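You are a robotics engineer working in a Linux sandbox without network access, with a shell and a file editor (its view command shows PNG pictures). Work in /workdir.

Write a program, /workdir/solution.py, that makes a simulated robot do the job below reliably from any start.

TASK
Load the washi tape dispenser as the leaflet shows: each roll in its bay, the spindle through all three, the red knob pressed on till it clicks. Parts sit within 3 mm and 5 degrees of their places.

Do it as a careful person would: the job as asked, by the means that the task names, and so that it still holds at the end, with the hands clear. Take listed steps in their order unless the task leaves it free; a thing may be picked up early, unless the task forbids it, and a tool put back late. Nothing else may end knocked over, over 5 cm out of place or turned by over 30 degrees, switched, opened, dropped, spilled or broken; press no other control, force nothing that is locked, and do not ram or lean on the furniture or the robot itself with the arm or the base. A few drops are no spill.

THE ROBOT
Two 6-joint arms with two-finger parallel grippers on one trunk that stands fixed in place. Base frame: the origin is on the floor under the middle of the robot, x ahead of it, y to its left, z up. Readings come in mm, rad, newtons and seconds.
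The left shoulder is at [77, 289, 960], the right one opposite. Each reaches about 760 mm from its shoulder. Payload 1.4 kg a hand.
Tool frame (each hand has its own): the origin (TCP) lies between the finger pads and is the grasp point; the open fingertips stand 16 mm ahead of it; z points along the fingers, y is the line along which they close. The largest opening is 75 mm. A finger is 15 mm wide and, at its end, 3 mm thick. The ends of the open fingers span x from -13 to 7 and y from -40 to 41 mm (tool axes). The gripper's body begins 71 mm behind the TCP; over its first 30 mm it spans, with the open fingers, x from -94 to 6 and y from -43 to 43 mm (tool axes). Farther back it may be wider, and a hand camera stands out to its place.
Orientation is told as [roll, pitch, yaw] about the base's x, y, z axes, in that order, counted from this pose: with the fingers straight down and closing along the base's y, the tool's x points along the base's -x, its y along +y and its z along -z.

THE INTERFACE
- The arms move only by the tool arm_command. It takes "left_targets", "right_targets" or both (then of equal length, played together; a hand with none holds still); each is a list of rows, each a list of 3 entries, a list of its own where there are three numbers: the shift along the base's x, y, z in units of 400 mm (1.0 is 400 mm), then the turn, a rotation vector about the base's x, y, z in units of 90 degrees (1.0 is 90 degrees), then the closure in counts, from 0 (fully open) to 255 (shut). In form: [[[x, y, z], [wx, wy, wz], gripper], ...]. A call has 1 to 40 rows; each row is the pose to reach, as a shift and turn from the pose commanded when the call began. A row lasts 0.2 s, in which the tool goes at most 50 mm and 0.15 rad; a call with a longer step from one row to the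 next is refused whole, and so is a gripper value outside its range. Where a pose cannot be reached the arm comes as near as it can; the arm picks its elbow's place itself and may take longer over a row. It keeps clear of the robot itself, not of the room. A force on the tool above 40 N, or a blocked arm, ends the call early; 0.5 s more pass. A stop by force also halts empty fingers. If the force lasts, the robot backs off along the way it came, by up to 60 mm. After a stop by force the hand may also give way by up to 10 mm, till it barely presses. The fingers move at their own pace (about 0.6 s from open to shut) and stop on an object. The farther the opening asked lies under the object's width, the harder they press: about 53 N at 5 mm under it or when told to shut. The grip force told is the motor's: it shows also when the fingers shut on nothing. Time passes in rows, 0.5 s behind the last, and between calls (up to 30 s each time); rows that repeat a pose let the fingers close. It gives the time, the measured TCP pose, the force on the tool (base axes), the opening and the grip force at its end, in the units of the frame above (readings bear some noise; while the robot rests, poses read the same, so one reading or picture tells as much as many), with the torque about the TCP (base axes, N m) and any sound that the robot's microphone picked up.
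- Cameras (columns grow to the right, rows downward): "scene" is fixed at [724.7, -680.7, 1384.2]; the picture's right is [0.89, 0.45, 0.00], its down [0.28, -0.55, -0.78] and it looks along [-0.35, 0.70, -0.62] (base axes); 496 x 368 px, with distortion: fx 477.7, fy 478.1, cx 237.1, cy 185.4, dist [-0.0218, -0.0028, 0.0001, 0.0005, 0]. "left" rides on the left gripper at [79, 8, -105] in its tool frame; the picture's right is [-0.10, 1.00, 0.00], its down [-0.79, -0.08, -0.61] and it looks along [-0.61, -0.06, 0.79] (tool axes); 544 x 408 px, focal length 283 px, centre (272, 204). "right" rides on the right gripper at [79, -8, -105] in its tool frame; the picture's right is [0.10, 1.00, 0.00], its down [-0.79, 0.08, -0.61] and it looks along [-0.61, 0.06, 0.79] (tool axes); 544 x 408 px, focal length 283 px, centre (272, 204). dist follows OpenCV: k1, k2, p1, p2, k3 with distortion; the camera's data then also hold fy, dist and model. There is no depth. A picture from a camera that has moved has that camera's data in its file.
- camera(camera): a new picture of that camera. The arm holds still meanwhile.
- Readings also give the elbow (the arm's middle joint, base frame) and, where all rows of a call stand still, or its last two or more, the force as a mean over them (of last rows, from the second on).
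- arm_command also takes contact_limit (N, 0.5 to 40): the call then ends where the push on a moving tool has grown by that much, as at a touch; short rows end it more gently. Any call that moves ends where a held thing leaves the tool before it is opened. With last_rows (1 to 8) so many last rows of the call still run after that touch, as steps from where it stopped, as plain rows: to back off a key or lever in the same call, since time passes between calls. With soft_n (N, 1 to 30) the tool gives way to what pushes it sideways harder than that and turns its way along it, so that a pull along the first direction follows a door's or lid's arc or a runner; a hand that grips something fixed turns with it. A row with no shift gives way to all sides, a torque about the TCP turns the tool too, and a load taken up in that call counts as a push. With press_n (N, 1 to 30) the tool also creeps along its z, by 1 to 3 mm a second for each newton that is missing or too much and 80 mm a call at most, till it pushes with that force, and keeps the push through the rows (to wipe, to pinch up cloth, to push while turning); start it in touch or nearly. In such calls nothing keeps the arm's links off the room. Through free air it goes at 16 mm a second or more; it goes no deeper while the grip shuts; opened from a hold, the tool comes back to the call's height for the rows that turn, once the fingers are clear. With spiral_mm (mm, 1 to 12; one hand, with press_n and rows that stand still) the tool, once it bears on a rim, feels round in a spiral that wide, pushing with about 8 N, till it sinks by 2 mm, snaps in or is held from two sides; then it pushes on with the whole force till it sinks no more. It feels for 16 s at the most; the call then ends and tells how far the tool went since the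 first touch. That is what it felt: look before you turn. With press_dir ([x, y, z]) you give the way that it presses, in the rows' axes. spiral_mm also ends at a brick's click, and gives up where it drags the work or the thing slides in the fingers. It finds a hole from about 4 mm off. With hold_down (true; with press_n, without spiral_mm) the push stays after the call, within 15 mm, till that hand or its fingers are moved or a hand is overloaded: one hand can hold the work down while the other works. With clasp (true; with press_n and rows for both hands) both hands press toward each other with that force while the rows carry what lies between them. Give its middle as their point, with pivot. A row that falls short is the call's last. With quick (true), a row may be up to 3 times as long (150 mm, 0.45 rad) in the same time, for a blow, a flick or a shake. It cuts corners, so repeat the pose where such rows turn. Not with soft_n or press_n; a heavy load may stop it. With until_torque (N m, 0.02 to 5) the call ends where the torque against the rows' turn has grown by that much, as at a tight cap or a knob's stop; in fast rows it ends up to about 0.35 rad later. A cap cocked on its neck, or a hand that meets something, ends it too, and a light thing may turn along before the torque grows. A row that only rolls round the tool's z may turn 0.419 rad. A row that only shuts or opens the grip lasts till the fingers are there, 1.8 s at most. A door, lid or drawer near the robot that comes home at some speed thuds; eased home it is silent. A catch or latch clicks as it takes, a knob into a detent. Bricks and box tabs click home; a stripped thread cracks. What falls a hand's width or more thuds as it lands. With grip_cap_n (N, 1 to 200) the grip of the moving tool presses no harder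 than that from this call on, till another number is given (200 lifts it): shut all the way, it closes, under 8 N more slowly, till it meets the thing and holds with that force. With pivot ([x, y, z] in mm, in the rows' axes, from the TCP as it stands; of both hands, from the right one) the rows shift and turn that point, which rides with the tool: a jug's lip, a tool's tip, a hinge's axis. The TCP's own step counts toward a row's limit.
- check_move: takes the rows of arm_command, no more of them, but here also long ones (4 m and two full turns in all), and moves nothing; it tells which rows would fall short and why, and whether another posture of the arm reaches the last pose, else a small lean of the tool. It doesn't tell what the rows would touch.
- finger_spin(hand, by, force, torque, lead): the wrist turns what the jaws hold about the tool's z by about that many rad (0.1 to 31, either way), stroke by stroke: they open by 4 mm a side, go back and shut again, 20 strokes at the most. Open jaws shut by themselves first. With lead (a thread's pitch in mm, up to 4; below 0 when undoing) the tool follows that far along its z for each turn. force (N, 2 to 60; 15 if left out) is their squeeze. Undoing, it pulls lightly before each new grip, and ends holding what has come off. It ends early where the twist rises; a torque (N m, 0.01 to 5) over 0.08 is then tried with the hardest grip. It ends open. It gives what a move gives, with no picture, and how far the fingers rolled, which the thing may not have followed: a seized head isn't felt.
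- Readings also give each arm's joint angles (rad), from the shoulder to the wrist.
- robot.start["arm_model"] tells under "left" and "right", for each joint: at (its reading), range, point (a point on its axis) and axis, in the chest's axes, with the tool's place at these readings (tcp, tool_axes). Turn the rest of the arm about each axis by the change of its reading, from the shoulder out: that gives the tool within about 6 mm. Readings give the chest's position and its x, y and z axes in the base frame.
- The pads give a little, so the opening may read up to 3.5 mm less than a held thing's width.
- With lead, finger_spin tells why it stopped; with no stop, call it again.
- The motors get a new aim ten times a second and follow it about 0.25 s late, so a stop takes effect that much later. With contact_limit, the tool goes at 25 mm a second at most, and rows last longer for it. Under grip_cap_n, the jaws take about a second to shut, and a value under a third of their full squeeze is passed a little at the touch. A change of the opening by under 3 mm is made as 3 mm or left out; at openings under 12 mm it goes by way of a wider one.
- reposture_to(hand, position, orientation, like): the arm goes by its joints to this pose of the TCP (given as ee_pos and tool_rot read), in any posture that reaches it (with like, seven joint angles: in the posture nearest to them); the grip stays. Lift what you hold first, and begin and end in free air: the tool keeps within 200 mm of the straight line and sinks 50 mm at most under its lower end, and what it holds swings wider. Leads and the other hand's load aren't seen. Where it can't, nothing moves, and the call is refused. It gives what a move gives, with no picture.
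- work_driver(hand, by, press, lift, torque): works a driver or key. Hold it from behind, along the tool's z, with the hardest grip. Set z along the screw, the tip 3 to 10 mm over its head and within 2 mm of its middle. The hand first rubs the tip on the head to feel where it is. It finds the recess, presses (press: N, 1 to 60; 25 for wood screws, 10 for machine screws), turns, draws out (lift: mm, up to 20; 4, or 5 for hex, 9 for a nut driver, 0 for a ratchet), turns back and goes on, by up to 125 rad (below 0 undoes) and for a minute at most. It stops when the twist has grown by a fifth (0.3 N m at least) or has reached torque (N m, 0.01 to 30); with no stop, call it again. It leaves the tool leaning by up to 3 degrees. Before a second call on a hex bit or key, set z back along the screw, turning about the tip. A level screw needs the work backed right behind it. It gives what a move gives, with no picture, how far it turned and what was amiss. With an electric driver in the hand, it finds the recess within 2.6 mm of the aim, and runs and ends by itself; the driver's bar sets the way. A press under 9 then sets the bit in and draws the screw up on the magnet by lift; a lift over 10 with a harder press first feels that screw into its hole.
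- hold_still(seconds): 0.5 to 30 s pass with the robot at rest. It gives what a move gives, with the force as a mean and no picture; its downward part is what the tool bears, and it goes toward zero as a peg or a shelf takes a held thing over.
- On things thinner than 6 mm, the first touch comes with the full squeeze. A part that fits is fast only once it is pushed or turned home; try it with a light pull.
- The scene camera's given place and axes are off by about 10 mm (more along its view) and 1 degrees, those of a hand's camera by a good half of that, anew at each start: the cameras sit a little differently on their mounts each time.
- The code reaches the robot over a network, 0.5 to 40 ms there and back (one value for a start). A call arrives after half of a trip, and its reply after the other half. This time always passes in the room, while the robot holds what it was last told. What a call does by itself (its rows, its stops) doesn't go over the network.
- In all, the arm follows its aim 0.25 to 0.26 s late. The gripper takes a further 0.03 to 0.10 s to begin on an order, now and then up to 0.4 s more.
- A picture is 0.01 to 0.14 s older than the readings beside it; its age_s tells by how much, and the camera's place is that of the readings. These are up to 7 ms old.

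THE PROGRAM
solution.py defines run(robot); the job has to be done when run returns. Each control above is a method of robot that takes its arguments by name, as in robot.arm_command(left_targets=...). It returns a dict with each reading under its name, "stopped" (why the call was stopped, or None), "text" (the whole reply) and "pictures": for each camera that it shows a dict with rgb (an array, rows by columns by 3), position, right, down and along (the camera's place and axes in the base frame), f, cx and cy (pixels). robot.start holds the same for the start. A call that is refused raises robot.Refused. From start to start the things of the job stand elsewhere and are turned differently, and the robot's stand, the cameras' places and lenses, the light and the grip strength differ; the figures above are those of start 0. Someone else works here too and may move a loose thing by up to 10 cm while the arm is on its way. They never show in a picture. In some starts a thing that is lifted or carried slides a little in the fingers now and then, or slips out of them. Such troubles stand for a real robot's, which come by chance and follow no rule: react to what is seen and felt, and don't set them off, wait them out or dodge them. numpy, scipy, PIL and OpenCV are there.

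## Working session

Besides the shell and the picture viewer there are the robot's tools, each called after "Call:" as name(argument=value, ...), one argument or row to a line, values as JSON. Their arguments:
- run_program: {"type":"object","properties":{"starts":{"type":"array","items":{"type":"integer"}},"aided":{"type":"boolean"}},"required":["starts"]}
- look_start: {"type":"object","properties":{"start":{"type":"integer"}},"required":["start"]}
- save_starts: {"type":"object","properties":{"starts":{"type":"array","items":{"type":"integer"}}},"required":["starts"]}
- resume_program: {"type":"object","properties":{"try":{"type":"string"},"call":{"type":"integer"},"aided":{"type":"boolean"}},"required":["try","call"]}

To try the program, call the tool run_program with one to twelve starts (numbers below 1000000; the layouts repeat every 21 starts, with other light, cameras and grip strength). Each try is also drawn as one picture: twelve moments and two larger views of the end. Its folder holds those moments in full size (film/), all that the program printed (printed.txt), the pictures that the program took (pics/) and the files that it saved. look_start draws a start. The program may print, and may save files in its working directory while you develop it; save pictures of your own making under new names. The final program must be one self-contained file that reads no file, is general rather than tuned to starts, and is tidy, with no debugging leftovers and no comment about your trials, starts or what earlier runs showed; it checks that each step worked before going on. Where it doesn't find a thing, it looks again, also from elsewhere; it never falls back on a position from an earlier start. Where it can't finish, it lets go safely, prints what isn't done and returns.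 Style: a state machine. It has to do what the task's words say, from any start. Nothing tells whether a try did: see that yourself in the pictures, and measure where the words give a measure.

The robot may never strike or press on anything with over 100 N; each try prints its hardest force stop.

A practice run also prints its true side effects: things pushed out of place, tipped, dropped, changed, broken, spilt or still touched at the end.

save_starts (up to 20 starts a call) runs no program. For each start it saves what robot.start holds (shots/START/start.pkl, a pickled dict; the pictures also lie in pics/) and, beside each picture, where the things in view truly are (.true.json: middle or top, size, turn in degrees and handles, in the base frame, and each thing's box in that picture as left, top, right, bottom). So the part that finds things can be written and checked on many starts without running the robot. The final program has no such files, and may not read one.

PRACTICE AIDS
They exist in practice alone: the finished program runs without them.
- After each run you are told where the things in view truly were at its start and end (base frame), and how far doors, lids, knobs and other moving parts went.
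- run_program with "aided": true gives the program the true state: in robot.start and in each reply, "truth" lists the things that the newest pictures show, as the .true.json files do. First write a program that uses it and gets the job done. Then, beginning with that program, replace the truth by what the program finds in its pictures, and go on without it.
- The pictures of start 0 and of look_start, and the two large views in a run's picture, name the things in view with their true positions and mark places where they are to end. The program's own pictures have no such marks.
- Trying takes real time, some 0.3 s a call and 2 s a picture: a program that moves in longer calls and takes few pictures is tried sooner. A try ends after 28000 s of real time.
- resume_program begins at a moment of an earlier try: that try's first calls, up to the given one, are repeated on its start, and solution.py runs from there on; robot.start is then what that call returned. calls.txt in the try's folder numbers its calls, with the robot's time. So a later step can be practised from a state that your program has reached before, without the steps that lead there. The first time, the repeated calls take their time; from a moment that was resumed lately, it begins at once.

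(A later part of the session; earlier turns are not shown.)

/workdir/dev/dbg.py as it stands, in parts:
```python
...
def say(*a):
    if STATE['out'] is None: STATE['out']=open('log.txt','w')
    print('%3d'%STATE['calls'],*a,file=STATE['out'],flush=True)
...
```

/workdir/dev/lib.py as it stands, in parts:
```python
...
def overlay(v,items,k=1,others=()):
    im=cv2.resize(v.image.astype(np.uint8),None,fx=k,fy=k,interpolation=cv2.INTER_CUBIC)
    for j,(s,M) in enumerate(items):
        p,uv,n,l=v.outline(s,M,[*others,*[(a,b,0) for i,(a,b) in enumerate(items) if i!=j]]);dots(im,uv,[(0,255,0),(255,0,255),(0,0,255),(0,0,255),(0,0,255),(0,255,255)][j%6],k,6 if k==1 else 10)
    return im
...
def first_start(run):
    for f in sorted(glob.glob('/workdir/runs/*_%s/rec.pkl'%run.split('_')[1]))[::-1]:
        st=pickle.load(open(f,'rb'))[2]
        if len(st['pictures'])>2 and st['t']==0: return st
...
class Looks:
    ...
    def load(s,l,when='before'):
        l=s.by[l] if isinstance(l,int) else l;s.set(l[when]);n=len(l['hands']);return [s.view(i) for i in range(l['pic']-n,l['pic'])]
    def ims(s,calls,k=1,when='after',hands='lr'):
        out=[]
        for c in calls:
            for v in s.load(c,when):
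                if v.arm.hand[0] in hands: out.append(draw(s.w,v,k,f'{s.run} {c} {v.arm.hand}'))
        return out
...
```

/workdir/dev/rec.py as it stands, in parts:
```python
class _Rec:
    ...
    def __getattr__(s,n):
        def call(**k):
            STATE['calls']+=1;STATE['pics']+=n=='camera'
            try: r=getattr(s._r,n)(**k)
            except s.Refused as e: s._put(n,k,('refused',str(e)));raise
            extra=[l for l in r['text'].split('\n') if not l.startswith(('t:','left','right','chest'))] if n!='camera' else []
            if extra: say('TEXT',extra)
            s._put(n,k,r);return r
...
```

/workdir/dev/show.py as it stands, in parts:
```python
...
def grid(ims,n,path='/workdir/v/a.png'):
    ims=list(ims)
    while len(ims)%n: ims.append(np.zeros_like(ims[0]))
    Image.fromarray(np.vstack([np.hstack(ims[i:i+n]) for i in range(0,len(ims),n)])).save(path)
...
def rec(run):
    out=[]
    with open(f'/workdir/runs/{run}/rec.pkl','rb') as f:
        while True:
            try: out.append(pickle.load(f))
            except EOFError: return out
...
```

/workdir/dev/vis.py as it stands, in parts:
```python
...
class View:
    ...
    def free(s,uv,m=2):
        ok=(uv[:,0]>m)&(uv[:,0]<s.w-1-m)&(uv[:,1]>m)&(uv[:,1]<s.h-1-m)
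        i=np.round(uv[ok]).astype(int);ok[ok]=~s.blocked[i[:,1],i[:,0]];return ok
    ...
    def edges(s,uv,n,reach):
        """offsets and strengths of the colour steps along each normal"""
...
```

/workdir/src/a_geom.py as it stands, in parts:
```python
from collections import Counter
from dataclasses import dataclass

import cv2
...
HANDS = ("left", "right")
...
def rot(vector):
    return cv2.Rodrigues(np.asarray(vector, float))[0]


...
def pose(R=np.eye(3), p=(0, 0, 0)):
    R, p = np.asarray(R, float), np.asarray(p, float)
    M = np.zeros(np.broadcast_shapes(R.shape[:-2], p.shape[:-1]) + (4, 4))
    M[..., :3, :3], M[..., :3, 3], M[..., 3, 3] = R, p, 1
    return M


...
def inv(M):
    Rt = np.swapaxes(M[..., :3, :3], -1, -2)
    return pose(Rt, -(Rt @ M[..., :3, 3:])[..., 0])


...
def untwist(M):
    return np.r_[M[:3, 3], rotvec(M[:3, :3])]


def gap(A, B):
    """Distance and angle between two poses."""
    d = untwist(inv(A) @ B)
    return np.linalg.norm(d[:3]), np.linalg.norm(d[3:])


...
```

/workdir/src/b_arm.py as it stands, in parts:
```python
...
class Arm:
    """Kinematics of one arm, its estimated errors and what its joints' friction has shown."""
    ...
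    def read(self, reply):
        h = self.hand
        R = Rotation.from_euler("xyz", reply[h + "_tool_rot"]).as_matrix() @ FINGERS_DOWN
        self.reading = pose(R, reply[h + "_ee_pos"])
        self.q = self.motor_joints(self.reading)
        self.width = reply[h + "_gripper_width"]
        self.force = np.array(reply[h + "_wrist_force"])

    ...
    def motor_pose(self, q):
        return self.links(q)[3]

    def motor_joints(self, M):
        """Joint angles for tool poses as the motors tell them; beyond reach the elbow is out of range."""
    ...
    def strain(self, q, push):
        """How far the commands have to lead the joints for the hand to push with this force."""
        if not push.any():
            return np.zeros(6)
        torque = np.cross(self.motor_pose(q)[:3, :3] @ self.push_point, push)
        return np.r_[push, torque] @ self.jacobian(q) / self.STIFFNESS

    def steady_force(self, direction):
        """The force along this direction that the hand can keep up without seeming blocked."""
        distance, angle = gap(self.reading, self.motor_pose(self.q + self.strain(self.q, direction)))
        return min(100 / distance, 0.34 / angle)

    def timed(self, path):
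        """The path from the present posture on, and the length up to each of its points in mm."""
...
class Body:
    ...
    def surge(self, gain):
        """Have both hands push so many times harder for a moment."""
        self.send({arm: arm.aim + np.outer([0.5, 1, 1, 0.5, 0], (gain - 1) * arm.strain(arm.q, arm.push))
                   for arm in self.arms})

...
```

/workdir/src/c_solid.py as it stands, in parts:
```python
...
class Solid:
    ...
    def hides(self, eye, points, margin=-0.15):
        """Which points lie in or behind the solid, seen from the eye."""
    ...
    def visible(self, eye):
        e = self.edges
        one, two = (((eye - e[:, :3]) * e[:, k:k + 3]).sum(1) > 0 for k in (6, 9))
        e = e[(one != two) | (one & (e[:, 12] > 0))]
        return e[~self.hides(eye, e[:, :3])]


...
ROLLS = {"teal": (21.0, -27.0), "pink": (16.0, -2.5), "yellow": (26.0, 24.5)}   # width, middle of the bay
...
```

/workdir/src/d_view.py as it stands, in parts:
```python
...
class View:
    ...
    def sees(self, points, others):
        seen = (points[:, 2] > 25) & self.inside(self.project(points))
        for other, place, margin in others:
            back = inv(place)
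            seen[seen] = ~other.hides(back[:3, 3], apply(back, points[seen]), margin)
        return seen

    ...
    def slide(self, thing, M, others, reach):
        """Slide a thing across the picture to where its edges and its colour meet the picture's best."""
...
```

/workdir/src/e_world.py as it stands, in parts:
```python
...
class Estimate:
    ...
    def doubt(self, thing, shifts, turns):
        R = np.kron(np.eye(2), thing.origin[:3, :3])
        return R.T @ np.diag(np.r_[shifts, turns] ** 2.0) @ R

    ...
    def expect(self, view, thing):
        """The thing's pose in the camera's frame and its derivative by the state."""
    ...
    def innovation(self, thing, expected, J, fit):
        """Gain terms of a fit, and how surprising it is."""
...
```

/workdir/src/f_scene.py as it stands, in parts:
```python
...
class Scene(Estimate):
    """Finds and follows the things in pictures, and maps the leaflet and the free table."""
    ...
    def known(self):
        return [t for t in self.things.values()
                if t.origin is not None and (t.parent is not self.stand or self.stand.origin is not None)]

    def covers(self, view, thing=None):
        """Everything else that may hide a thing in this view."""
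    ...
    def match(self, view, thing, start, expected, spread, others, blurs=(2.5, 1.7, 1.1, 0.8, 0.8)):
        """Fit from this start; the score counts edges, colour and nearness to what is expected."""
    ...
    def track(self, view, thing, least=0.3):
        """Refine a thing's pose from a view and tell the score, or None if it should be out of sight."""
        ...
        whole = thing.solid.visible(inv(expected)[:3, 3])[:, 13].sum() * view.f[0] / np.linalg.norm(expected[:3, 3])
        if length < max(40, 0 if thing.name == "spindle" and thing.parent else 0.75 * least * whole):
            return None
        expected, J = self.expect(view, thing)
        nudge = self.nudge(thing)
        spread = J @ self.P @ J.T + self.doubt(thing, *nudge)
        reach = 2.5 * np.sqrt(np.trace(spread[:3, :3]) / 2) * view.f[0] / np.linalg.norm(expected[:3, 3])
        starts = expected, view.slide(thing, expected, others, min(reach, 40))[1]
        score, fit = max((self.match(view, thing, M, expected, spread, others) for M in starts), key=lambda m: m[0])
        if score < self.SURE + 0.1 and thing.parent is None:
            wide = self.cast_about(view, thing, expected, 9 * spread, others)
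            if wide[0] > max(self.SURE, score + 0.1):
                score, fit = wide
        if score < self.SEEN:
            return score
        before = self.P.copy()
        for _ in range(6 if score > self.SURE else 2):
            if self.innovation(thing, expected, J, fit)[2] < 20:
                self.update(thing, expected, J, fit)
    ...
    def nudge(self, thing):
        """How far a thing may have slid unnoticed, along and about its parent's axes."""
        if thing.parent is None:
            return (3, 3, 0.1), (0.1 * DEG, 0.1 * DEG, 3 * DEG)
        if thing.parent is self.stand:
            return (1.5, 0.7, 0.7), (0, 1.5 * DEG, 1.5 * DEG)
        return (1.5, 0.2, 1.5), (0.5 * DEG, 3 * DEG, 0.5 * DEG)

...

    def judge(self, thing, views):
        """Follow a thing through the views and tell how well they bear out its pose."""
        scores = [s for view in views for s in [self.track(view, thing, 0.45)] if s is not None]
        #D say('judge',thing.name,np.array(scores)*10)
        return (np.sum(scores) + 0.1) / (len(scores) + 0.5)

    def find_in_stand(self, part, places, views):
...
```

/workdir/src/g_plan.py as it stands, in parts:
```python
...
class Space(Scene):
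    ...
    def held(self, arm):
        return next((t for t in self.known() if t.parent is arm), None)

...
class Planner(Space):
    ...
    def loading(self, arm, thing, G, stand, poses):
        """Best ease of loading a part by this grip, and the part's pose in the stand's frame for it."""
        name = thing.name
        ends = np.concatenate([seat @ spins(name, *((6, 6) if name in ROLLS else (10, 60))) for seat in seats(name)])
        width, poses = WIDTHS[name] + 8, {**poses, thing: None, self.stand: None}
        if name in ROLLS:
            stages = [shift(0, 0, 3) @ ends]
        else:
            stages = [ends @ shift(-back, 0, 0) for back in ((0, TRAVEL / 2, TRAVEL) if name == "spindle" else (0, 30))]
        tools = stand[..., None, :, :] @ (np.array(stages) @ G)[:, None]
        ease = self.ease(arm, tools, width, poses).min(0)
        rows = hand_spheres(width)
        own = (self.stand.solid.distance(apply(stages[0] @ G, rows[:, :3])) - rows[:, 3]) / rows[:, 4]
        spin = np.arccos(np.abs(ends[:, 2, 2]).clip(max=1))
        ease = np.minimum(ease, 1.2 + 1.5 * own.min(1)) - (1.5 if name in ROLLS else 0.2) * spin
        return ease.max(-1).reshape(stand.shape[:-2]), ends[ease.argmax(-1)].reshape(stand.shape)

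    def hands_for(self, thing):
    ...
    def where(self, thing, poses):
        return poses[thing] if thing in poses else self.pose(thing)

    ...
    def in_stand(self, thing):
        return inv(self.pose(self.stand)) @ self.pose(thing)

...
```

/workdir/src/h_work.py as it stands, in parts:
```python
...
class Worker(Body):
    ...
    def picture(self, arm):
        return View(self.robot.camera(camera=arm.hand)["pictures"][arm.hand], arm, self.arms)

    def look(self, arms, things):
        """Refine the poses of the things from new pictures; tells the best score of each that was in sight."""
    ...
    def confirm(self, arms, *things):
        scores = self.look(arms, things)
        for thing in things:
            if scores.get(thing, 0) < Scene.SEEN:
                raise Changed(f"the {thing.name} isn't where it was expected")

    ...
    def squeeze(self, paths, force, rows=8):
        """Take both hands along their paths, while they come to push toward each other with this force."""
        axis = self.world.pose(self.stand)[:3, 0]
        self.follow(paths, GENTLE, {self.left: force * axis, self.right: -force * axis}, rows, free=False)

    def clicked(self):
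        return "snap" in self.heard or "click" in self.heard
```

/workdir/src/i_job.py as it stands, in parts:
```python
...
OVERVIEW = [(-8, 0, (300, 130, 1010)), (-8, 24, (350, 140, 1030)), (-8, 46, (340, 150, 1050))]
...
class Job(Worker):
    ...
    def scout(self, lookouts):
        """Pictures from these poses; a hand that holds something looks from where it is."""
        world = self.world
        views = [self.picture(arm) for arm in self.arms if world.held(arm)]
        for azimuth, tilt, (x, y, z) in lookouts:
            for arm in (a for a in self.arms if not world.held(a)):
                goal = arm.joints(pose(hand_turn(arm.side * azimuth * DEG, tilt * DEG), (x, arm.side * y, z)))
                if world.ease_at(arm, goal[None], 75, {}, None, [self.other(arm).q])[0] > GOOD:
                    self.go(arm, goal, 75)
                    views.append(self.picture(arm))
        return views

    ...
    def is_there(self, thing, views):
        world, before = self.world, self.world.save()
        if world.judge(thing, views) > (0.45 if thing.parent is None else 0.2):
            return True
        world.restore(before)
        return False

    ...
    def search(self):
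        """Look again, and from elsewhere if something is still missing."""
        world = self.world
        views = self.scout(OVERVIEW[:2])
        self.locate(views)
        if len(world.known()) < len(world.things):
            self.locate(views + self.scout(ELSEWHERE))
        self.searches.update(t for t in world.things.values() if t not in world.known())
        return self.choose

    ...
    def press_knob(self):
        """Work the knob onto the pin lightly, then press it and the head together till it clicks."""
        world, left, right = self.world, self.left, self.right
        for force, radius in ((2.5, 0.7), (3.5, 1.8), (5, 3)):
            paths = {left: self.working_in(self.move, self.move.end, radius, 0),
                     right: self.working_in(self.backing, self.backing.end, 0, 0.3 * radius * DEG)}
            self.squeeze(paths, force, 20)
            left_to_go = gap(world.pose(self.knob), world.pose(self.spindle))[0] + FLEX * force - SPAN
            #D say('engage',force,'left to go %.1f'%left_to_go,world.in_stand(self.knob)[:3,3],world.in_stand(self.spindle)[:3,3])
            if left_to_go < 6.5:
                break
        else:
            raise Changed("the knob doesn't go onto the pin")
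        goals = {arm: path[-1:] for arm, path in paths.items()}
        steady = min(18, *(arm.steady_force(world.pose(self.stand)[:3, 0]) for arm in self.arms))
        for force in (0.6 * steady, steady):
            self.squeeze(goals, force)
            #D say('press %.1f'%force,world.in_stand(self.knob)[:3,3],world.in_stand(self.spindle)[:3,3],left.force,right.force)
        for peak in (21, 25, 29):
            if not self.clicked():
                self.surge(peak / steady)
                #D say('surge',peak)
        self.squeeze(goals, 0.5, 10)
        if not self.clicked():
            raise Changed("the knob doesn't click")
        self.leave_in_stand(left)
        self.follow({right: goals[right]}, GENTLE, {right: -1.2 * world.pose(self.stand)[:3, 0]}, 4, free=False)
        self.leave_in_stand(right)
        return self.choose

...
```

View /workdir/v/a.png

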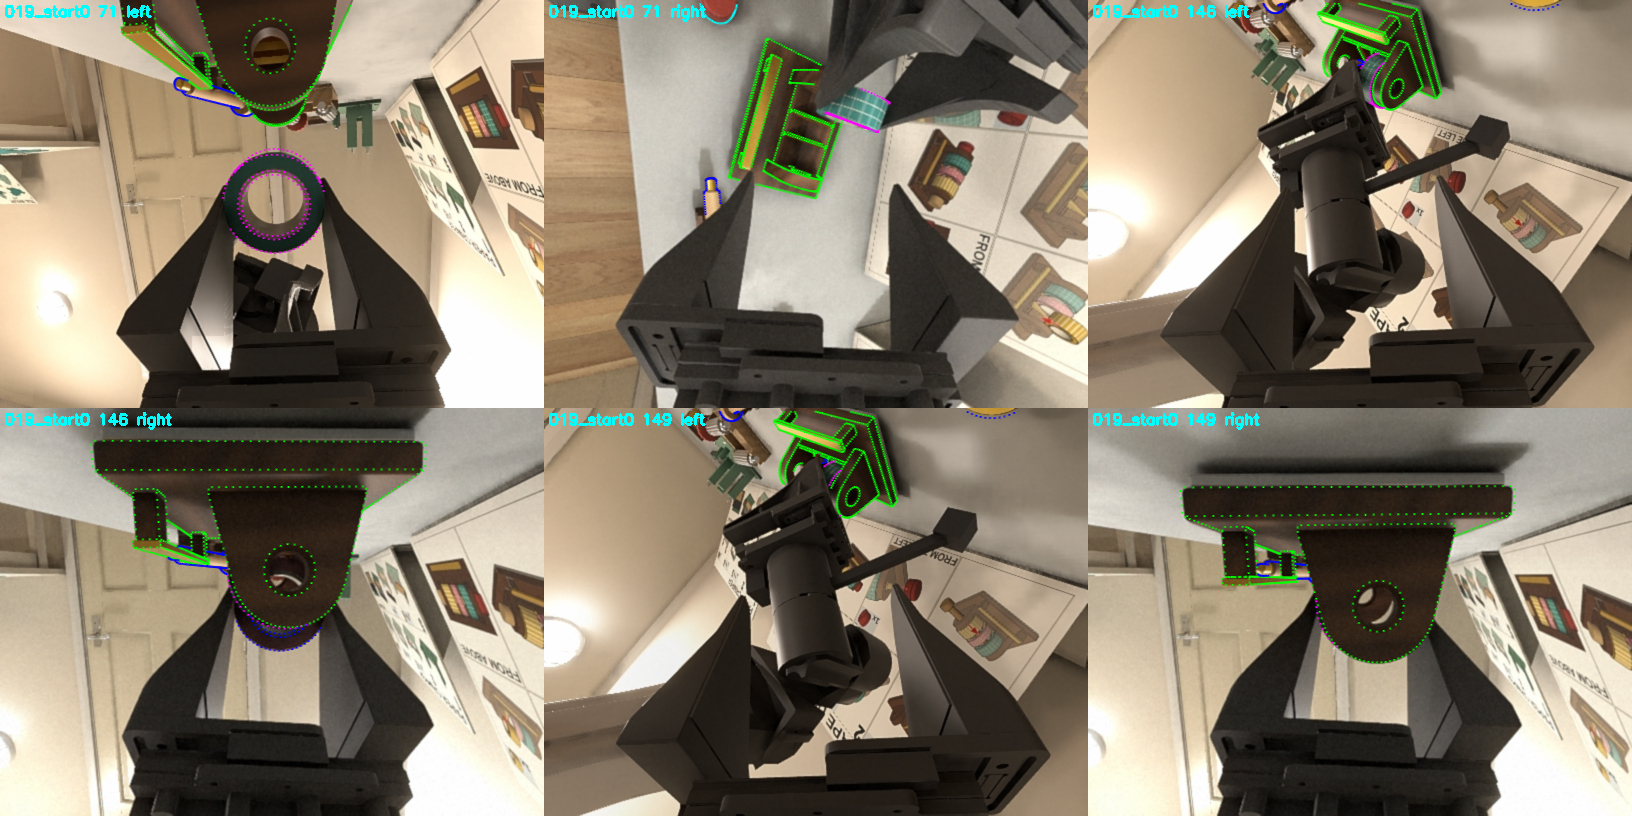

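```bash
cd /workdir/dev && export OMP_NUM_THREADS=1 OPENBLAS_NUM_THREADS=1 && cat > b1.py <<'EOF'
from lib import *
import sys
def leads(run,c0,c1):
    R=rec(run);st=R[0][2] if 'arm_model' in R[0][2] else first_start(run);A=[Arm(st,h) for h in HANDS]
    cmd={a:a.reading.copy() for a in A}
    for i,(n,k,r) in enumerate(R[1:],1):
        if n!='arm_command' or not isinstance(r,dict): continue
        for a in A:
            rows=k.get(a.hand+'_targets')
            Ms=[pose(rot(np.array(w)*np.pi/2)@cmd[a][:3,:3],cmd[a][:3,3]+400*np.array(s)) for s,w,_ in rows] if rows else [cmd[a]]
            q0=a.q;a.read(r)
            if c0<=i<=c1:
                print(i,a.hand,'t %.1f'%r['t'],'lead mm',np.array([gap(M,a.reading)[0] for M in Ms]).round().astype(int),'rad %.2f'%max(gap(M,a.reading)[1] for M in Ms),'joint mrad',((a.motor_joints(Ms[np.argmax([gap(M,a.reading)[0] for M in Ms])])-a.q)*1000).round(),r['stopped'])
            cmd[a]=a.reading.copy() if r['stopped'] else Ms[-1]
leads('019_start0',408,411);leads('019_start0',449,453)
EOF
python b1.py
```

```text
408 left t 601.5 lead mm [14 13 12 10  9  7  6  5  3  2  2  4  5  6  7  9 10 11 12 13 13 13 19] rad 0.06 joint mrad [  6.  -8. -11. -36. -10.   1.] None
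408 right t 601.5 lead mm [ 4  7  6  7  8  8  9 11  7  8 12 13 15 11 12 13 11 16 18 19 19 19 15] rad 0.06 joint mrad [ 20.  18.  -3.  24. -30.  -1.] None
409 left t 604.2 lead mm [23 28 30 43 48 54 59 67 67 67 60] rad 0.21 joint mrad [  17.  -36.  -30. -135.  -40.    1.] None
409 right t 604.2 lead mm [17 22 24 31 36 41 46 50 50 50 52] rad 0.17 joint mrad [  53.    6.    9.   72. -126.    2.] None
410 left t 607.5 lead mm [ 72  74  74  79  83  88  93  98  98  98 104] rad 0.34 joint mrad [  36.  -31.  -64. -227.  -67.   -3.] stopped in row 11 (left hand): the arm was blocked; the commanded pose is now the measured one
410 right t 607.5 lead mm [65 65 68 72 75 79 84 88 88 88 93] rad 0.31 joint mrad [  93.   11.   23.  127. -236.    8.] stopped in row 11 (left hand): the arm was blocked; the commanded pose is now the measured one
411 left t 608.6 lead mm [0 0] rad 0.00 joint mrad [ 2. -0.  1. -2.  3.  1.] None
411 right t 608.6 lead mm [1 1] rad 0.00 joint mrad [ 0.  2. -3.  2.  3. -1.] None
449 left t 683.5 lead mm [ 6  5  5  9  9 10  6  5  9  8 15 15 11  5  5  5  4  4  5 21 21 21 11] rad 0.05 joint mrad [ -2. -25. -11. -11.   7.   8.] None
449 right t 683.5 lead mm [ 9 12 11  9  9  8  9  8  8  5  5  9  7  7  7  7  5  9  9 10 10 10  8] rad 0.04 joint mrad [ -6.  17. -10.  -4.  32. -11.] None
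450 left t 686.3 lead mm [13 27 32 38 43 48 53 59 59 59 53] rad 0.17 joint mrad [  13.  -36.  -28. -109.  -16.    5.] None
450 right t 686.3 lead mm [ 9 13 19 27 30 35 41 46 46 46 45] rad 0.15 joint mrad [ 52.   6.   3.  70. -92.   2.] None
451 left t 689.0 lead mm [57 60 71 76 80 85 90 95 95 95 91] rad 0.29 joint mrad [  28.  -46.  -45. -197.  -38.    7.] None
451 right t 689.0 lead mm [50 50 54 59 63 67 72 76 76 76 79] rad 0.26 joint mrad [  80.    4.   30.  111. -184.   -2.] None
452 left t 691.0 lead mm [114 133 133 114  94] rad 0.43 joint mrad [  48.  -42.  -75. -301.  -70.   -1.] stopped in row 5 (left hand): the arm was blocked; the commanded pose is now the measured one
452 right t 691.0 lead mm [103 120 120 103  86] rad 0.40 joint mrad [ 125.   13.   34.  172. -295.    2.] stopped in row 5 (left hand): the arm was blocked; the commanded pose is now the measured one
453 left t 692.2 lead mm [1 1] rad 0.00 joint mrad [ 1.  0. -1.  2. -2.  1.] None
453 right t 692.2 lead mm [0 0] rad 0.00 joint mrad [ 1.  0. -1.  0.  2.  0.] None
```

```bash
cd /workdir/dev && export OMP_NUM_THREADS=1 OPENBLAS_NUM_THREADS=1 && ls ../runs | tail -8 && cat > b1.py <<'EOF'
from lib import *
import sys
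def leads(run,least=70):
    R=rec(run);st=R[0][2] if 'arm_model' in R[0][2] else first_start(run);A=[Arm(st,h) for h in HANDS]
    for a in A: a.read(R[0][2])
    cmd={a:a.reading.copy() for a in A};t=0
    for i,(n,k,r) in enumerate(R[1:],1):
        if n!='arm_command' or not isinstance(r,dict):
            continue
        for a in A:
            rows=k.get(a.hand+'_targets')
            Ms=[pose(rot(np.array(w)*np.pi/2)@cmd[a][:3,:3],cmd[a][:3,3]+400*np.array(s)) for s,w,_ in rows] if rows else [cmd[a]]
            q0=a.q;M0=a.reading;a.read(r)
            L=np.array([gap(M,M0)[0] for M in Ms])
            if (gap(Ms[-1],a.reading)[0]>least or r['stopped']):
                print(run[:3],i,a.hand[0],'dt %.1f'%(r['t']-t),'mm',L.round().astype(int),'rad %.2f %.2f'%(max(gap(M,M0)[1] for M in Ms),gap(Ms[-1],M0)[1]),'mrad',((a.motor_joints(Ms[np.argmax(L)])-q0)*1000).round().astype(int),(r['stopped'] or '')[11:32],'snap' if 'snap' in r['text'] else '')
            cmd[a]=a.reading.copy() if r['stopped'] else Ms[-1]
        t=r['t']
for run in sys.argv[1:]: leads(os.path.basename(glob.glob(f'/workdir/runs/{run}*')[0]))
EOF
python b1.py 016 017 018 019
```

```text
013_start18
014_start18
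014_start4
015_start18
016_start18
017_start18
018_start18
019_start0Traceback (most recent call last):
  File "/workdir/dev/b1.py", line 19, in <module>
    for run in sys.argv[1:]: leads(os.path.basename(glob.glob(f'/workdir/runs/{run}*')[0]))
                             ~~~~~^^^^^^^^^^^^^^^^^^^^^^^^^^^^^^^^^^^^^^^^^^^^^^^^^^^^^^^^^
  File "/workdir/dev/b1.py", line 4, in leads
    R=rec(run);st=R[0][2] if 'arm_model' in R[0][2] else first_start(run);A=[Arm(st,h) for h in HANDS]
                                                                             ~~~^^^^^^
  File "/workdir/src/b_arm.py", line 50, in __init__
    self.mount = self.given_mount = inv(self.reading) @ picture_pose(start["pictures"][hand])
                                                                     ~~~~~~~~~~~~~~~~~^^^^^^
KeyError: 'left'
```

```bash
cd /workdir/dev && export OMP_NUM_THREADS=1 OPENBLAS_NUM_THREADS=1 && sed -i "s/if 'arm_model' in R\[0\]\[2\] else/if len(R[0][2]['pictures'])>2 else/" b1.py && python b1.py 016 017 018 019 | cut -c1-220
```

```text
016 8 l dt 2.4 mm [66 69 72 66 65 68 68 68 82] rad 0.27 0.27 mrad [  32  -26  -51 -184  -33    6]  
016 8 r dt 2.4 mm [63 61 63 66 68 72 72 72 77] rad 0.26 0.26 mrad [  78    6   22   94 -176   -2]  
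016 10 l dt 2.5 mm [85 84 81 84 87 90 90 90 99] rad 0.33 0.33 mrad [  38  -31  -61 -228  -42    2]  
016 10 r dt 2.5 mm [82 81 83 85 86 89 89 89 95] rad 0.32 0.32 mrad [  97    8   33  104 -219    3]  
016 11 l dt 2.8 mm [104  99  98 102 105 109 109 109 123] rad 0.41 0.41 mrad [  48  -37  -78 -281  -55    2] row 9 (left hand): th snap
016 11 r dt 2.8 mm [ 98 101 104 107 110 116 116 116 118] rad 0.41 0.41 mrad [ 123   12   42  130 -276    1] row 9 (left hand): th snap
017 6 l dt 1.8 mm [65 73 79 79 79 81] rad 0.27 0.27 mrad [  32  -26  -48 -186  -37    5]  
017 6 r dt 1.8 mm [62 69 74 74 74 77] rad 0.27 0.27 mrad [  76    8   25   84 -185   -1]  
017 7 l dt 1.7 mm [81 85 81 81 81 93] rad 0.31 0.31 mrad [  35  -29  -55 -214  -43    3]  
017 7 r dt 1.7 mm [78 82 86 86 86 88] rad 0.31 0.31 mrad [  88    9   28  100 -211   -1]  
017 8 l dt 1.7 mm [86 83 85 85 85 99] rad 0.33 0.33 mrad [  37  -29  -62 -226  -46    3]  
017 8 r dt 1.7 mm [89 89 90 90 90 94] rad 0.32 0.32 mrad [  94    8   34  104 -222    1]  
017 9 l dt 1.7 mm [ 90  91  93  93  93 104] rad 0.35 0.35 mrad [  40  -30  -64 -243  -49    2]  snap
017 9 r dt 1.7 mm [94 95 96 96 96 99] rad 0.35 0.35 mrad [ 101   10   23  128 -237   -7]  snap
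017 10 l dt 1.7 mm [105  95  97  97  97 111] rad 0.36 0.36 mrad [  42  -34  -70 -250  -48    1]  
017 10 r dt 1.7 mm [103 100 101 101 101 105] rad 0.36 0.36 mrad [ 106   10   40  111 -249    2]  
017 11 l dt 2.2 mm [108 101 103 103 103 117] rad 0.38 0.38 mrad [  44  -36  -73 -266  -51    4] row 6 (left hand): th 
017 11 r dt 2.2 mm [105 104 104 104 104 110] rad 0.39 0.39 mrad [ 113   11   33  133 -263    0] row 6 (left hand): th 
018 3 r dt 1.3 mm [60 66 73 79] rad 0.26 0.26 mrad [  84    2   28   92 -165    5]  
018 4 l dt 1.3 mm [76 82 88 95] rad 0.32 0.32 mrad [  42  -12  -71 -225  -50    4]  
018 4 r dt 1.3 mm [ 84  91  97 103] rad 0.34 0.34 mrad [ 110    3   37  119 -221    8]  
018 5 l dt 2.8 mm [100 106 112 119 125 131 137 143 150 156 162 168 156 143 131 119 106  94] rad 0.57 0.31 mrad [  70  -35 -118 -392  -86    4] row 12 (right hand):  
018 5 r dt 2.8 mm [107 114 120 126 132 138 144 150 155 161 167 173 161 150 138 126 114 101] rad 0.60 0.34 mrad [ 190   15   56  209 -399    7] row 12 (right hand):  
018 9 l dt 1.3 mm [56 63 69 75] rad 0.25 0.25 mrad [  31  -24  -48 -166  -30   -1]  
018 9 r dt 1.3 mm [66 73 79 86] rad 0.29 0.29 mrad [  91   10   23   93 -190   12]  
018 10 l dt 1.3 mm [81 87 93 99] rad 0.33 0.33 mrad [  41  -32  -63 -221  -42   -1]  
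018 10 r dt 1.3 mm [ 91  97 103 109] rad 0.37 0.37 mrad [ 117   13   33  113 -246   16]  
018 11 l dt 0.9 mm [105 105] rad 0.34 0.34 mrad [  42  -33  -67 -234  -45   -1]  snap
018 11 r dt 0.9 mm [114 114] rad 0.39 0.39 mrad [ 121   15   35  116 -259   15]  snap
018 12 l dt 0.9 mm [105 105] rad 0.35 0.35 mrad [  39  -32  -68 -236  -44   -1]  
018 12 r dt 0.9 mm [108 108] rad 0.36 0.36 mrad [ 119   14   35  109 -237    8]  
018 13 l dt 1.0 mm [109 109] rad 0.36 0.36 mrad [  41  -35  -69 -244  -43    0]  
018 13 r dt 1.0 mm [111 111] rad 0.37 0.37 mrad [ 122   14   35  111 -246    9]  
018 14 l dt 0.9 mm [112 112] rad 0.37 0.37 mrad [  42  -36  -70 -251  -44   -1]  
018 14 r dt 0.9 mm [114 114] rad 0.38 0.38 mrad [ 125   15   36  115 -253    9]  
018 15 l dt 0.9 mm [115 115] rad 0.38 0.38 mrad [  42  -37  -73 -257  -49   -2]  
018 15 r dt 0.9 mm [117 117] rad 0.39 0.39 mrad [ 128   16   36  121 -260   10]  
018 16 l dt 1.4 mm [118 118] rad 0.39 0.39 mrad [  44  -38  -74 -266  -48   -1] row 2 (right hand): t 
018 16 r dt 1.4 mm [120 120] rad 0.40 0.40 mrad [ 132   16   37  124 -266   10] row 2 (right hand): t 
018 19 l dt 1.4 mm [56 62 68 75] rad 0.24 0.24 mrad [  27  -27  -46 -163  -30    1]  
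018 19 r dt 1.4 mm [58 64 71 77] rad 0.26 0.26 mrad [  79    9   20   88 -179    2]  
018 20 l dt 1.3 mm [80 86 93 99] rad 0.32 0.32 mrad [  35  -33  -62 -219  -45    0]  
018 20 r dt 1.3 mm [ 82  88  95 101] rad 0.35 0.35 mrad [ 106   13   29  112 -234    5]  
018 21 l dt 1.5 mm [129 160 160 129  98] rad 0.53 0.32 mrad [  59  -51 -101 -360  -75    1]  
018 21 r dt 1.5 mm [130 159 159 130  99] rad 0.56 0.34 mrad [ 174   23   44  183 -381    6]  
018 25 l dt 1.3 mm [55 62 68 74] rad 0.24 0.24 mrad [  26  -26  -47 -162  -32    1]  
018 25 r dt 1.3 mm [58 65 71 78] rad 0.26 0.26 mrad [  81    7   23   84 -175    1]  
018 26 l dt 3.5 mm [73 73 73 73 73 73 73 73 73 73 73 73 73 73 73] rad 0.24 0.24 mrad [  26  -26  -46 -159  -32    0]  
018 26 r dt 3.5 mm [76 76 76 76 76 76 76 76 76 76 76 76 76 76 76] rad 0.25 0.25 mrad [  79    7   26   76 -171    3]  
019 410 l dt 3.3 mm [ 67  70  70  75  79  84  89  94  94  94 100] rad 0.32 0.32 mrad [  37  -30  -62 -215  -58    4] row 11 (left hand): t 
019 410 r dt 3.3 mm [60 61 63 67 71 75 79 83 83 83 88] rad 0.29 0.29 mrad [  91   11   18  123 -217    4] row 11 (left hand): t 
019 451 l dt 2.7 mm [58 62 73 77 82 87 92 97 97 97 93] rad 0.30 0.30 mrad [  28  -47  -47 -198  -40    8]  
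019 451 r dt 2.7 mm [52 53 57 62 66 70 74 78 78 78 82] rad 0.27 0.27 mrad [  84   11   21  117 -193   -5]  
019 452 l dt 2.0 mm [111 130 130 111  91] rad 0.42 0.29 mrad [  49  -40  -74 -292  -67    3] row 5 (left hand): th snap
019 452 r dt 2.0 mm [ 97 114 114  97  79] rad 0.38 0.26 mrad [ 119    9   39  161 -274   -1] row 5 (left hand): th snap
```

```bash
cd /workdir/dev && export OMP_NUM_THREADS=1 OPENBLAS_NUM_THREADS=1 && cat > t3.py <<'EOF'
from lib import *
L=Looks('019_start0');V=L.load(71);w=L.w;T=w.things
for t in w.known(): w.track(V[0],t)
v=V[1];w.track(v,w.stand);t=T['teal']
exp,J=w.expect(v,t);oth=w.covers(v,t);ims=[]
print(np.sqrt(np.diag(J@w.P@J.T))*[1,1,1,57,57,57])
for name,sp in(('tight',J@w.P@J.T),('nudge',J@w.P@J.T+w.doubt(t,*w.nudge(t)))):
  for st in (exp,v.slide(t,exp,oth,15)[1]):
    s,fit=w.match(v,t,st,exp,sp,oth);print(name,'%.2f'%s,untwist(inv(exp)@fit[0])*[1,1,1,57,57,57],w.innovation(t,exp,J,fit)[2])
    im=overlay(v,[(t.solid,fit[0])],5,oth);ims.append(im[300:800,1200:1900])
im=overlay(v,[(t.solid,exp)],5,oth);ims.append(im[300:800,1200:1900]);ims.append(overlay(v,[],5)[300:800,1200:1900])
grid(ims,3)
EOF
python t3.py
```

```text
[1.  0.8 1.2 1.  0.5 0.7]
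tight 0.49 [-0.3  0.1  0.  -0.   0.5  0.6] 3.769802198239788
tight 0.49 [-0.3  0.1  0.  -0.   0.5  0.6] 3.892773104417552
nudge 0.50 [-0.3  0.1  0.1  0.   1.1  0.8] 5.762724390517486
nudge 0.51 [-1.8  0.1  0.2 -0.   5.9  1.2] 102.98064610776264
```

View /workdir/v/a.png

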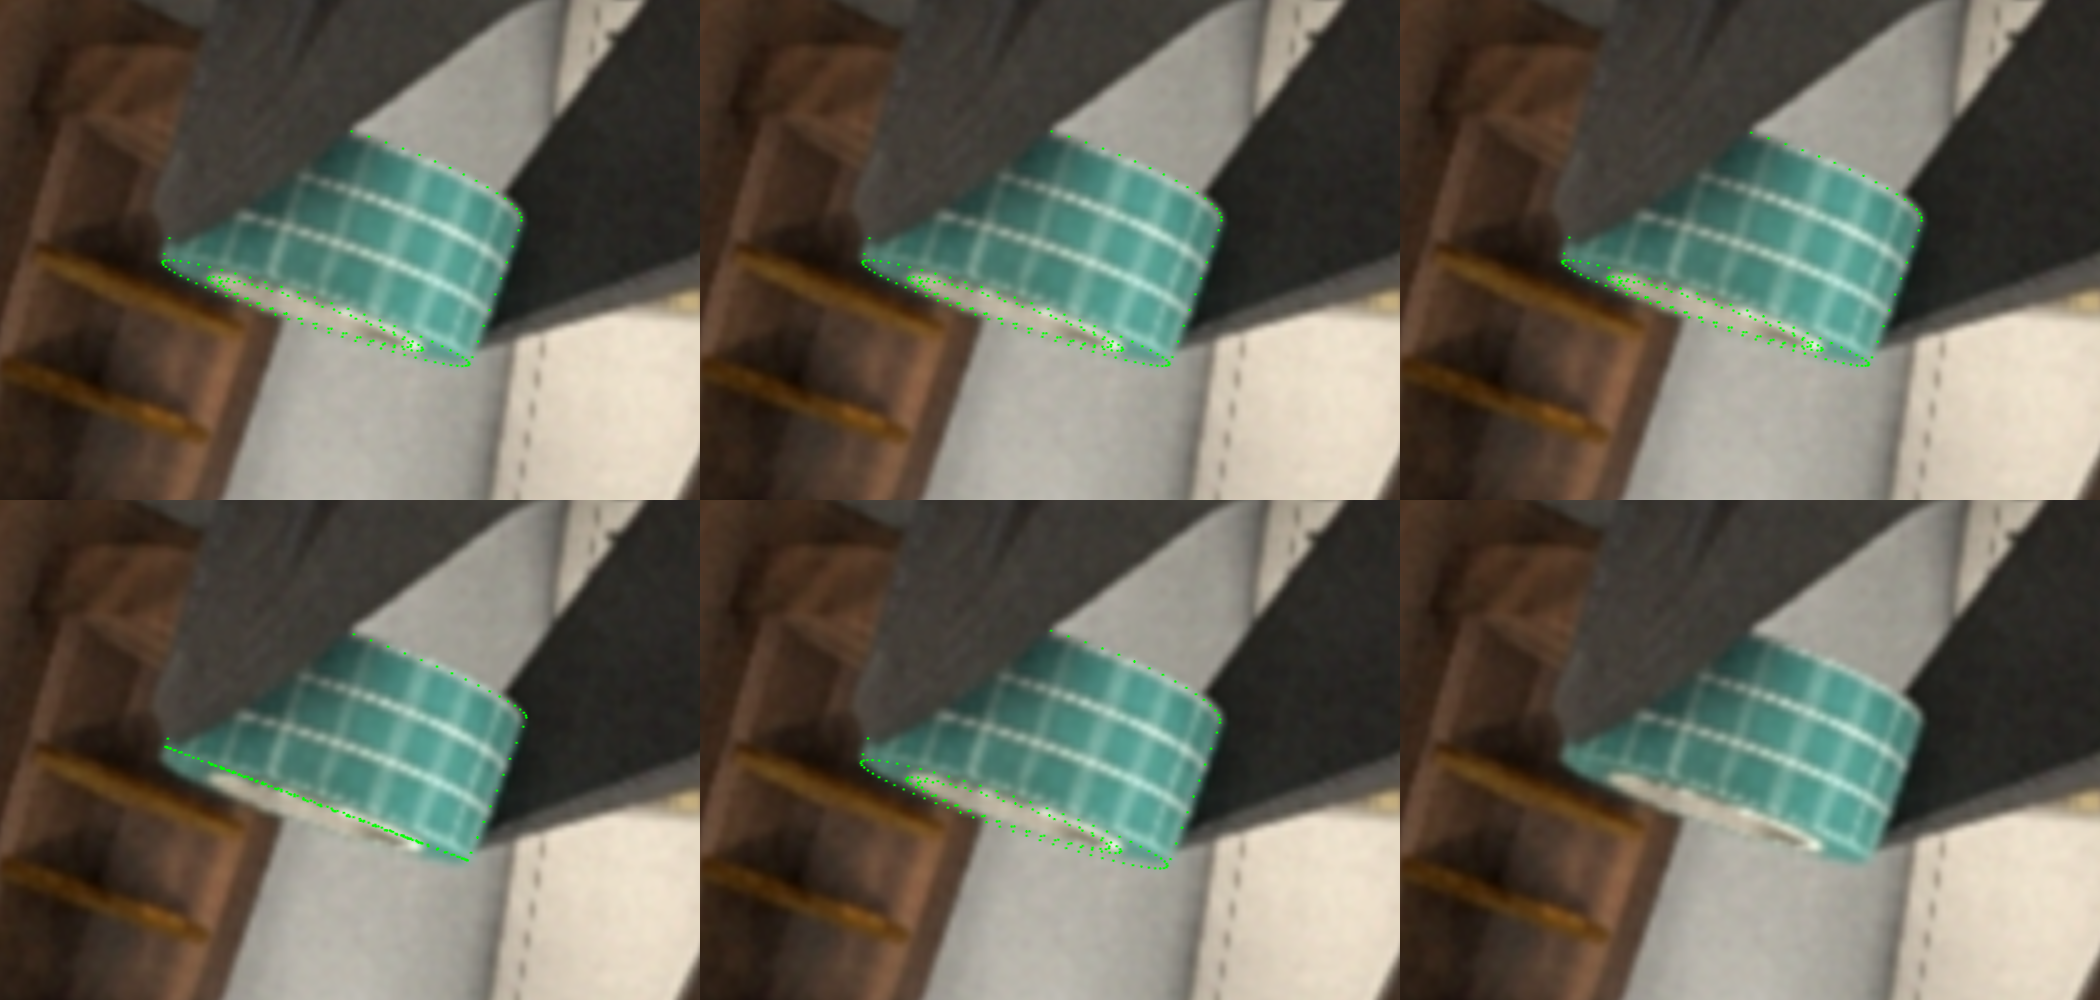

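```bash
cd /workdir && python - <<'EOF'
import re
def sub(f,a,b,n=1):
    s=open('src/'+f).read();assert s.count(a)>=1,(f,a);assert n==0 or s.count(a)==n,(f,a,s.count(a));open('src/'+f,'w').write(s.replace(a,b))
open('dev/ed.py','w').write('''def sub(f,a,b,n=1):
    s=open('/workdir/src/'+f).read();assert s.count(a)>=1,(f,a);assert n==0 or s.count(a)==n,(f,a,s.count(a));open('/workdir/src/'+f,'w').write(s.replace(a,b))
''')
sub('c_solid.py','''        e = self.edges
        one, two = (((eye - e[:, :3]) * e[:, k:k + 3]).sum(1) > 0 for k in (6, 9))
        e = e[(one != two) | (one & (e[:, 12] > 0))]
        return e[~self.hides(eye, e[:, :3])]
''','''        """The edges that the eye sees. Those that merge with the outline at a grazing angle weigh less."""
        e, rays = self.edges.copy(), eye - self.edges[:, :3]
        low, high = np.sort([(rays * e[:, k:k + 3]).sum(1) for k in (6, 9)], 0) / np.linalg.norm(rays, axis=1)
        e[:, 13] *= np.where(low > 0, e[:, 12] * (5 * low).clip(max=1), high > 0)
        e = e[e[:, 13] > 0]
        return e[~self.hides(eye, e[:, :3])]
''')
sub('f_scene.py','''        score, fit = max((self.match(view, thing, M, expected, spread, others) for M in starts), key=lambda m: m[0])
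''','''        score, fit = max((self.match(view, thing, M, expected, spread, others) for M in starts),
                         key=lambda m: m[0] - 0.002 * min(self.innovation(thing, expected, J, m[1])[2], 50) if m[1] else -1)
''')
sub('f_scene.py','''        """Follow a thing through the views and tell how well they bear out its pose."""
        scores = [s for view in views for s in [self.track(view, thing, 0.45)] if s is not None]
        #D say('judge',thing.name,np.array(scores)*10)
        return (np.sum(scores) + 0.1) / (len(scores) + 0.5)
''','''        """Follow a thing through the views and tell how well they bear out its pose."""
        scores = [s for view in views for s in [self.track(view, thing, 0.45)] if s is not None]
        #D say('judge',thing.name,np.array(scores)*10)
        return (np.sum(scores) + 0.1) / (len(scores) + 0.5) if scores else unseen
''')
sub('f_scene.py','def judge(self, thing, views):','def judge(self, thing, views, unseen=0):')
sub('i_job.py','if world.judge(thing, views) > (0.45','if world.judge(thing, views, unseen=1) > (0.45')
sub('i_job.py','''        """Pictures from these poses; a hand that holds something looks from where it is."""
        world = self.world
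        views = [self.picture(arm) for arm in self.arms if world.held(arm)]
''','''        """Pictures from these poses, by the hands that are free."""
        world, views = self.world, []
''')
sub('i_job.py','''        views = self.scout(OVERVIEW[:2])
''','''        views = [self.picture(arm) for arm in self.arms] + self.scout(OVERVIEW[:2])
''')
sub('h_work.py','''        scores = self.look(arms, things)
        for thing in things:
            if scores.get(thing, 0) < Scene.SEEN:
''','''        """See that the things are in their places. Only what a hand holds may be out of sight."""
        scores = self.look(arms, things)
        for thing in things:
            if scores.get(thing, isinstance(thing.parent, Arm)) < Scene.SEEN:
''')
sub('g_plan.py','''        ease = np.minimum(ease, 1.2 + 1.5 * own.min(1)) - (1.5 if name in ROLLS else 0.2) * spin
''','''        ease = np.minimum(ease, 1.2 + 1.5 * own.min(1)) - (1.5 if name in ROLLS else 0.2) * spin
        ease -= 0.6 * (arm.side * ends[:, 0, 0] < 0)        # from the other arm's side, it hides the part from that
''')
sub('b_arm.py','''    def steady_force(self, direction):
        """The force along this direction that the hand can keep up without seeming blocked."""
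        distance, angle = gap(self.reading, self.motor_pose(self.q + self.strain(self.q, direction)))
        return min(100 / distance, 0.34 / angle)

''','')
sub('i_job.py','''        steady = min(18, *(arm.steady_force(world.pose(self.stand)[:3, 0]) for arm in self.arms))
        for force in (0.6 * steady, steady):
            self.squeeze(goals, force)
            #D say('press %.1f'%force,world.in_stand(self.knob)[:3,3],world.in_stand(self.spindle)[:3,3],left.force,right.force)
        for peak in (21, 25, 29):
            if not self.clicked():
                self.surge(peak / steady)
                #D say('surge',peak)
''','''        for peak in (20, 24, 28, 32):
            if not self.clicked():
                with suppress(Stopped):     # the robot eases off by itself where a push seems to be blocked
                    self.squeeze(goals, 10)
                    #D say('press',peak,world.in_stand(self.knob)[:3,3],world.in_stand(self.spindle)[:3,3],left.force,right.force)
                    self.surge(peak / 10)
''')
sub('a_geom.py','from collections import Counter\n','from collections import Counter\nfrom contextlib import suppress\n')
EOF
sed -i 's/;s+=. F%.0f room %.2f.%(a.steady_force(S\[:3,0\]),a.room(q+a.strain(q,25\*sg\*S\[:3,0\])))/;s+=" room %.2f"%a.room(q+a.strain(q,25*sg*S[:3,0]))/' dev/p4.py
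sed -i "s/if not l.startswith(('t:','left','right','chest'))/if not l.startswith(('t:','left','right','chest','stops so far'))/" dev/rec.py
cd dev; export OMP_NUM_THREADS=1 OPENBLAS_NUM_THREADS=1; python t3.py; cat v5.py
```

```text
[1.  0.8 1.2 1.  0.5 0.6]
tight 0.50 [-0.4  0.2  0.  -0.   0.5  0.5] 3.892383260487133
tight 0.51 [-0.4  0.3 -0.  -0.   0.5  0.6] 3.9701583535673697
nudge 0.52 [-0.4  0.2  0.1 -0.   1.4  0.7] 6.681064855271338
nudge 0.55 [-1.8  0.   0.4 -0.   6.3  0.2] 90.9021321952497
from lib import *
k=int(sys.argv[1]);keep={}
for run in SURV[k::2]:
    arms,V,tr=load_survey(run);t0=time.process_time()
    for a in arms.values(): locate_camera(a,[v for v in V if v.arm is a])
    E=Planner(arms.values());E.set_white(V);s=''
    for n in ['stand','teal','pink','yellow','spindle','knob']:
        t=E.things[n];ok=E.find(t,V)
        r='ok' if ok else 'LOST'
        if n=='stand': E.find_leaflet(V);E.map_table(V)
        s+='' if ok else ' LOST '+n
    E.map_table(V);e={n:untwist(inv(tr[n])@E.pose(t)) for n,t in E.things.items() if t.origin is not None}
    L=tr.get('leaflet');ls=''
    if L is not None: foot=apply(L,[[-210,-82,-140],[210,-82,-140]]);ls=E.before_leaflet(foot)
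    print(run,s,'err',np.array([np.linalg.norm(x[:3]) for x in e.values()]),np.array([e['stand'][5],e.get('spindle',[0]*6)[5]])/DEG,ls,round(time.process_time()-t0,1))
    for v in V: v.cache={}
    keep[run]=(E,V,tr)
pickle.dump(keep,open(f'v5_{k}.pkl','wb'))
```

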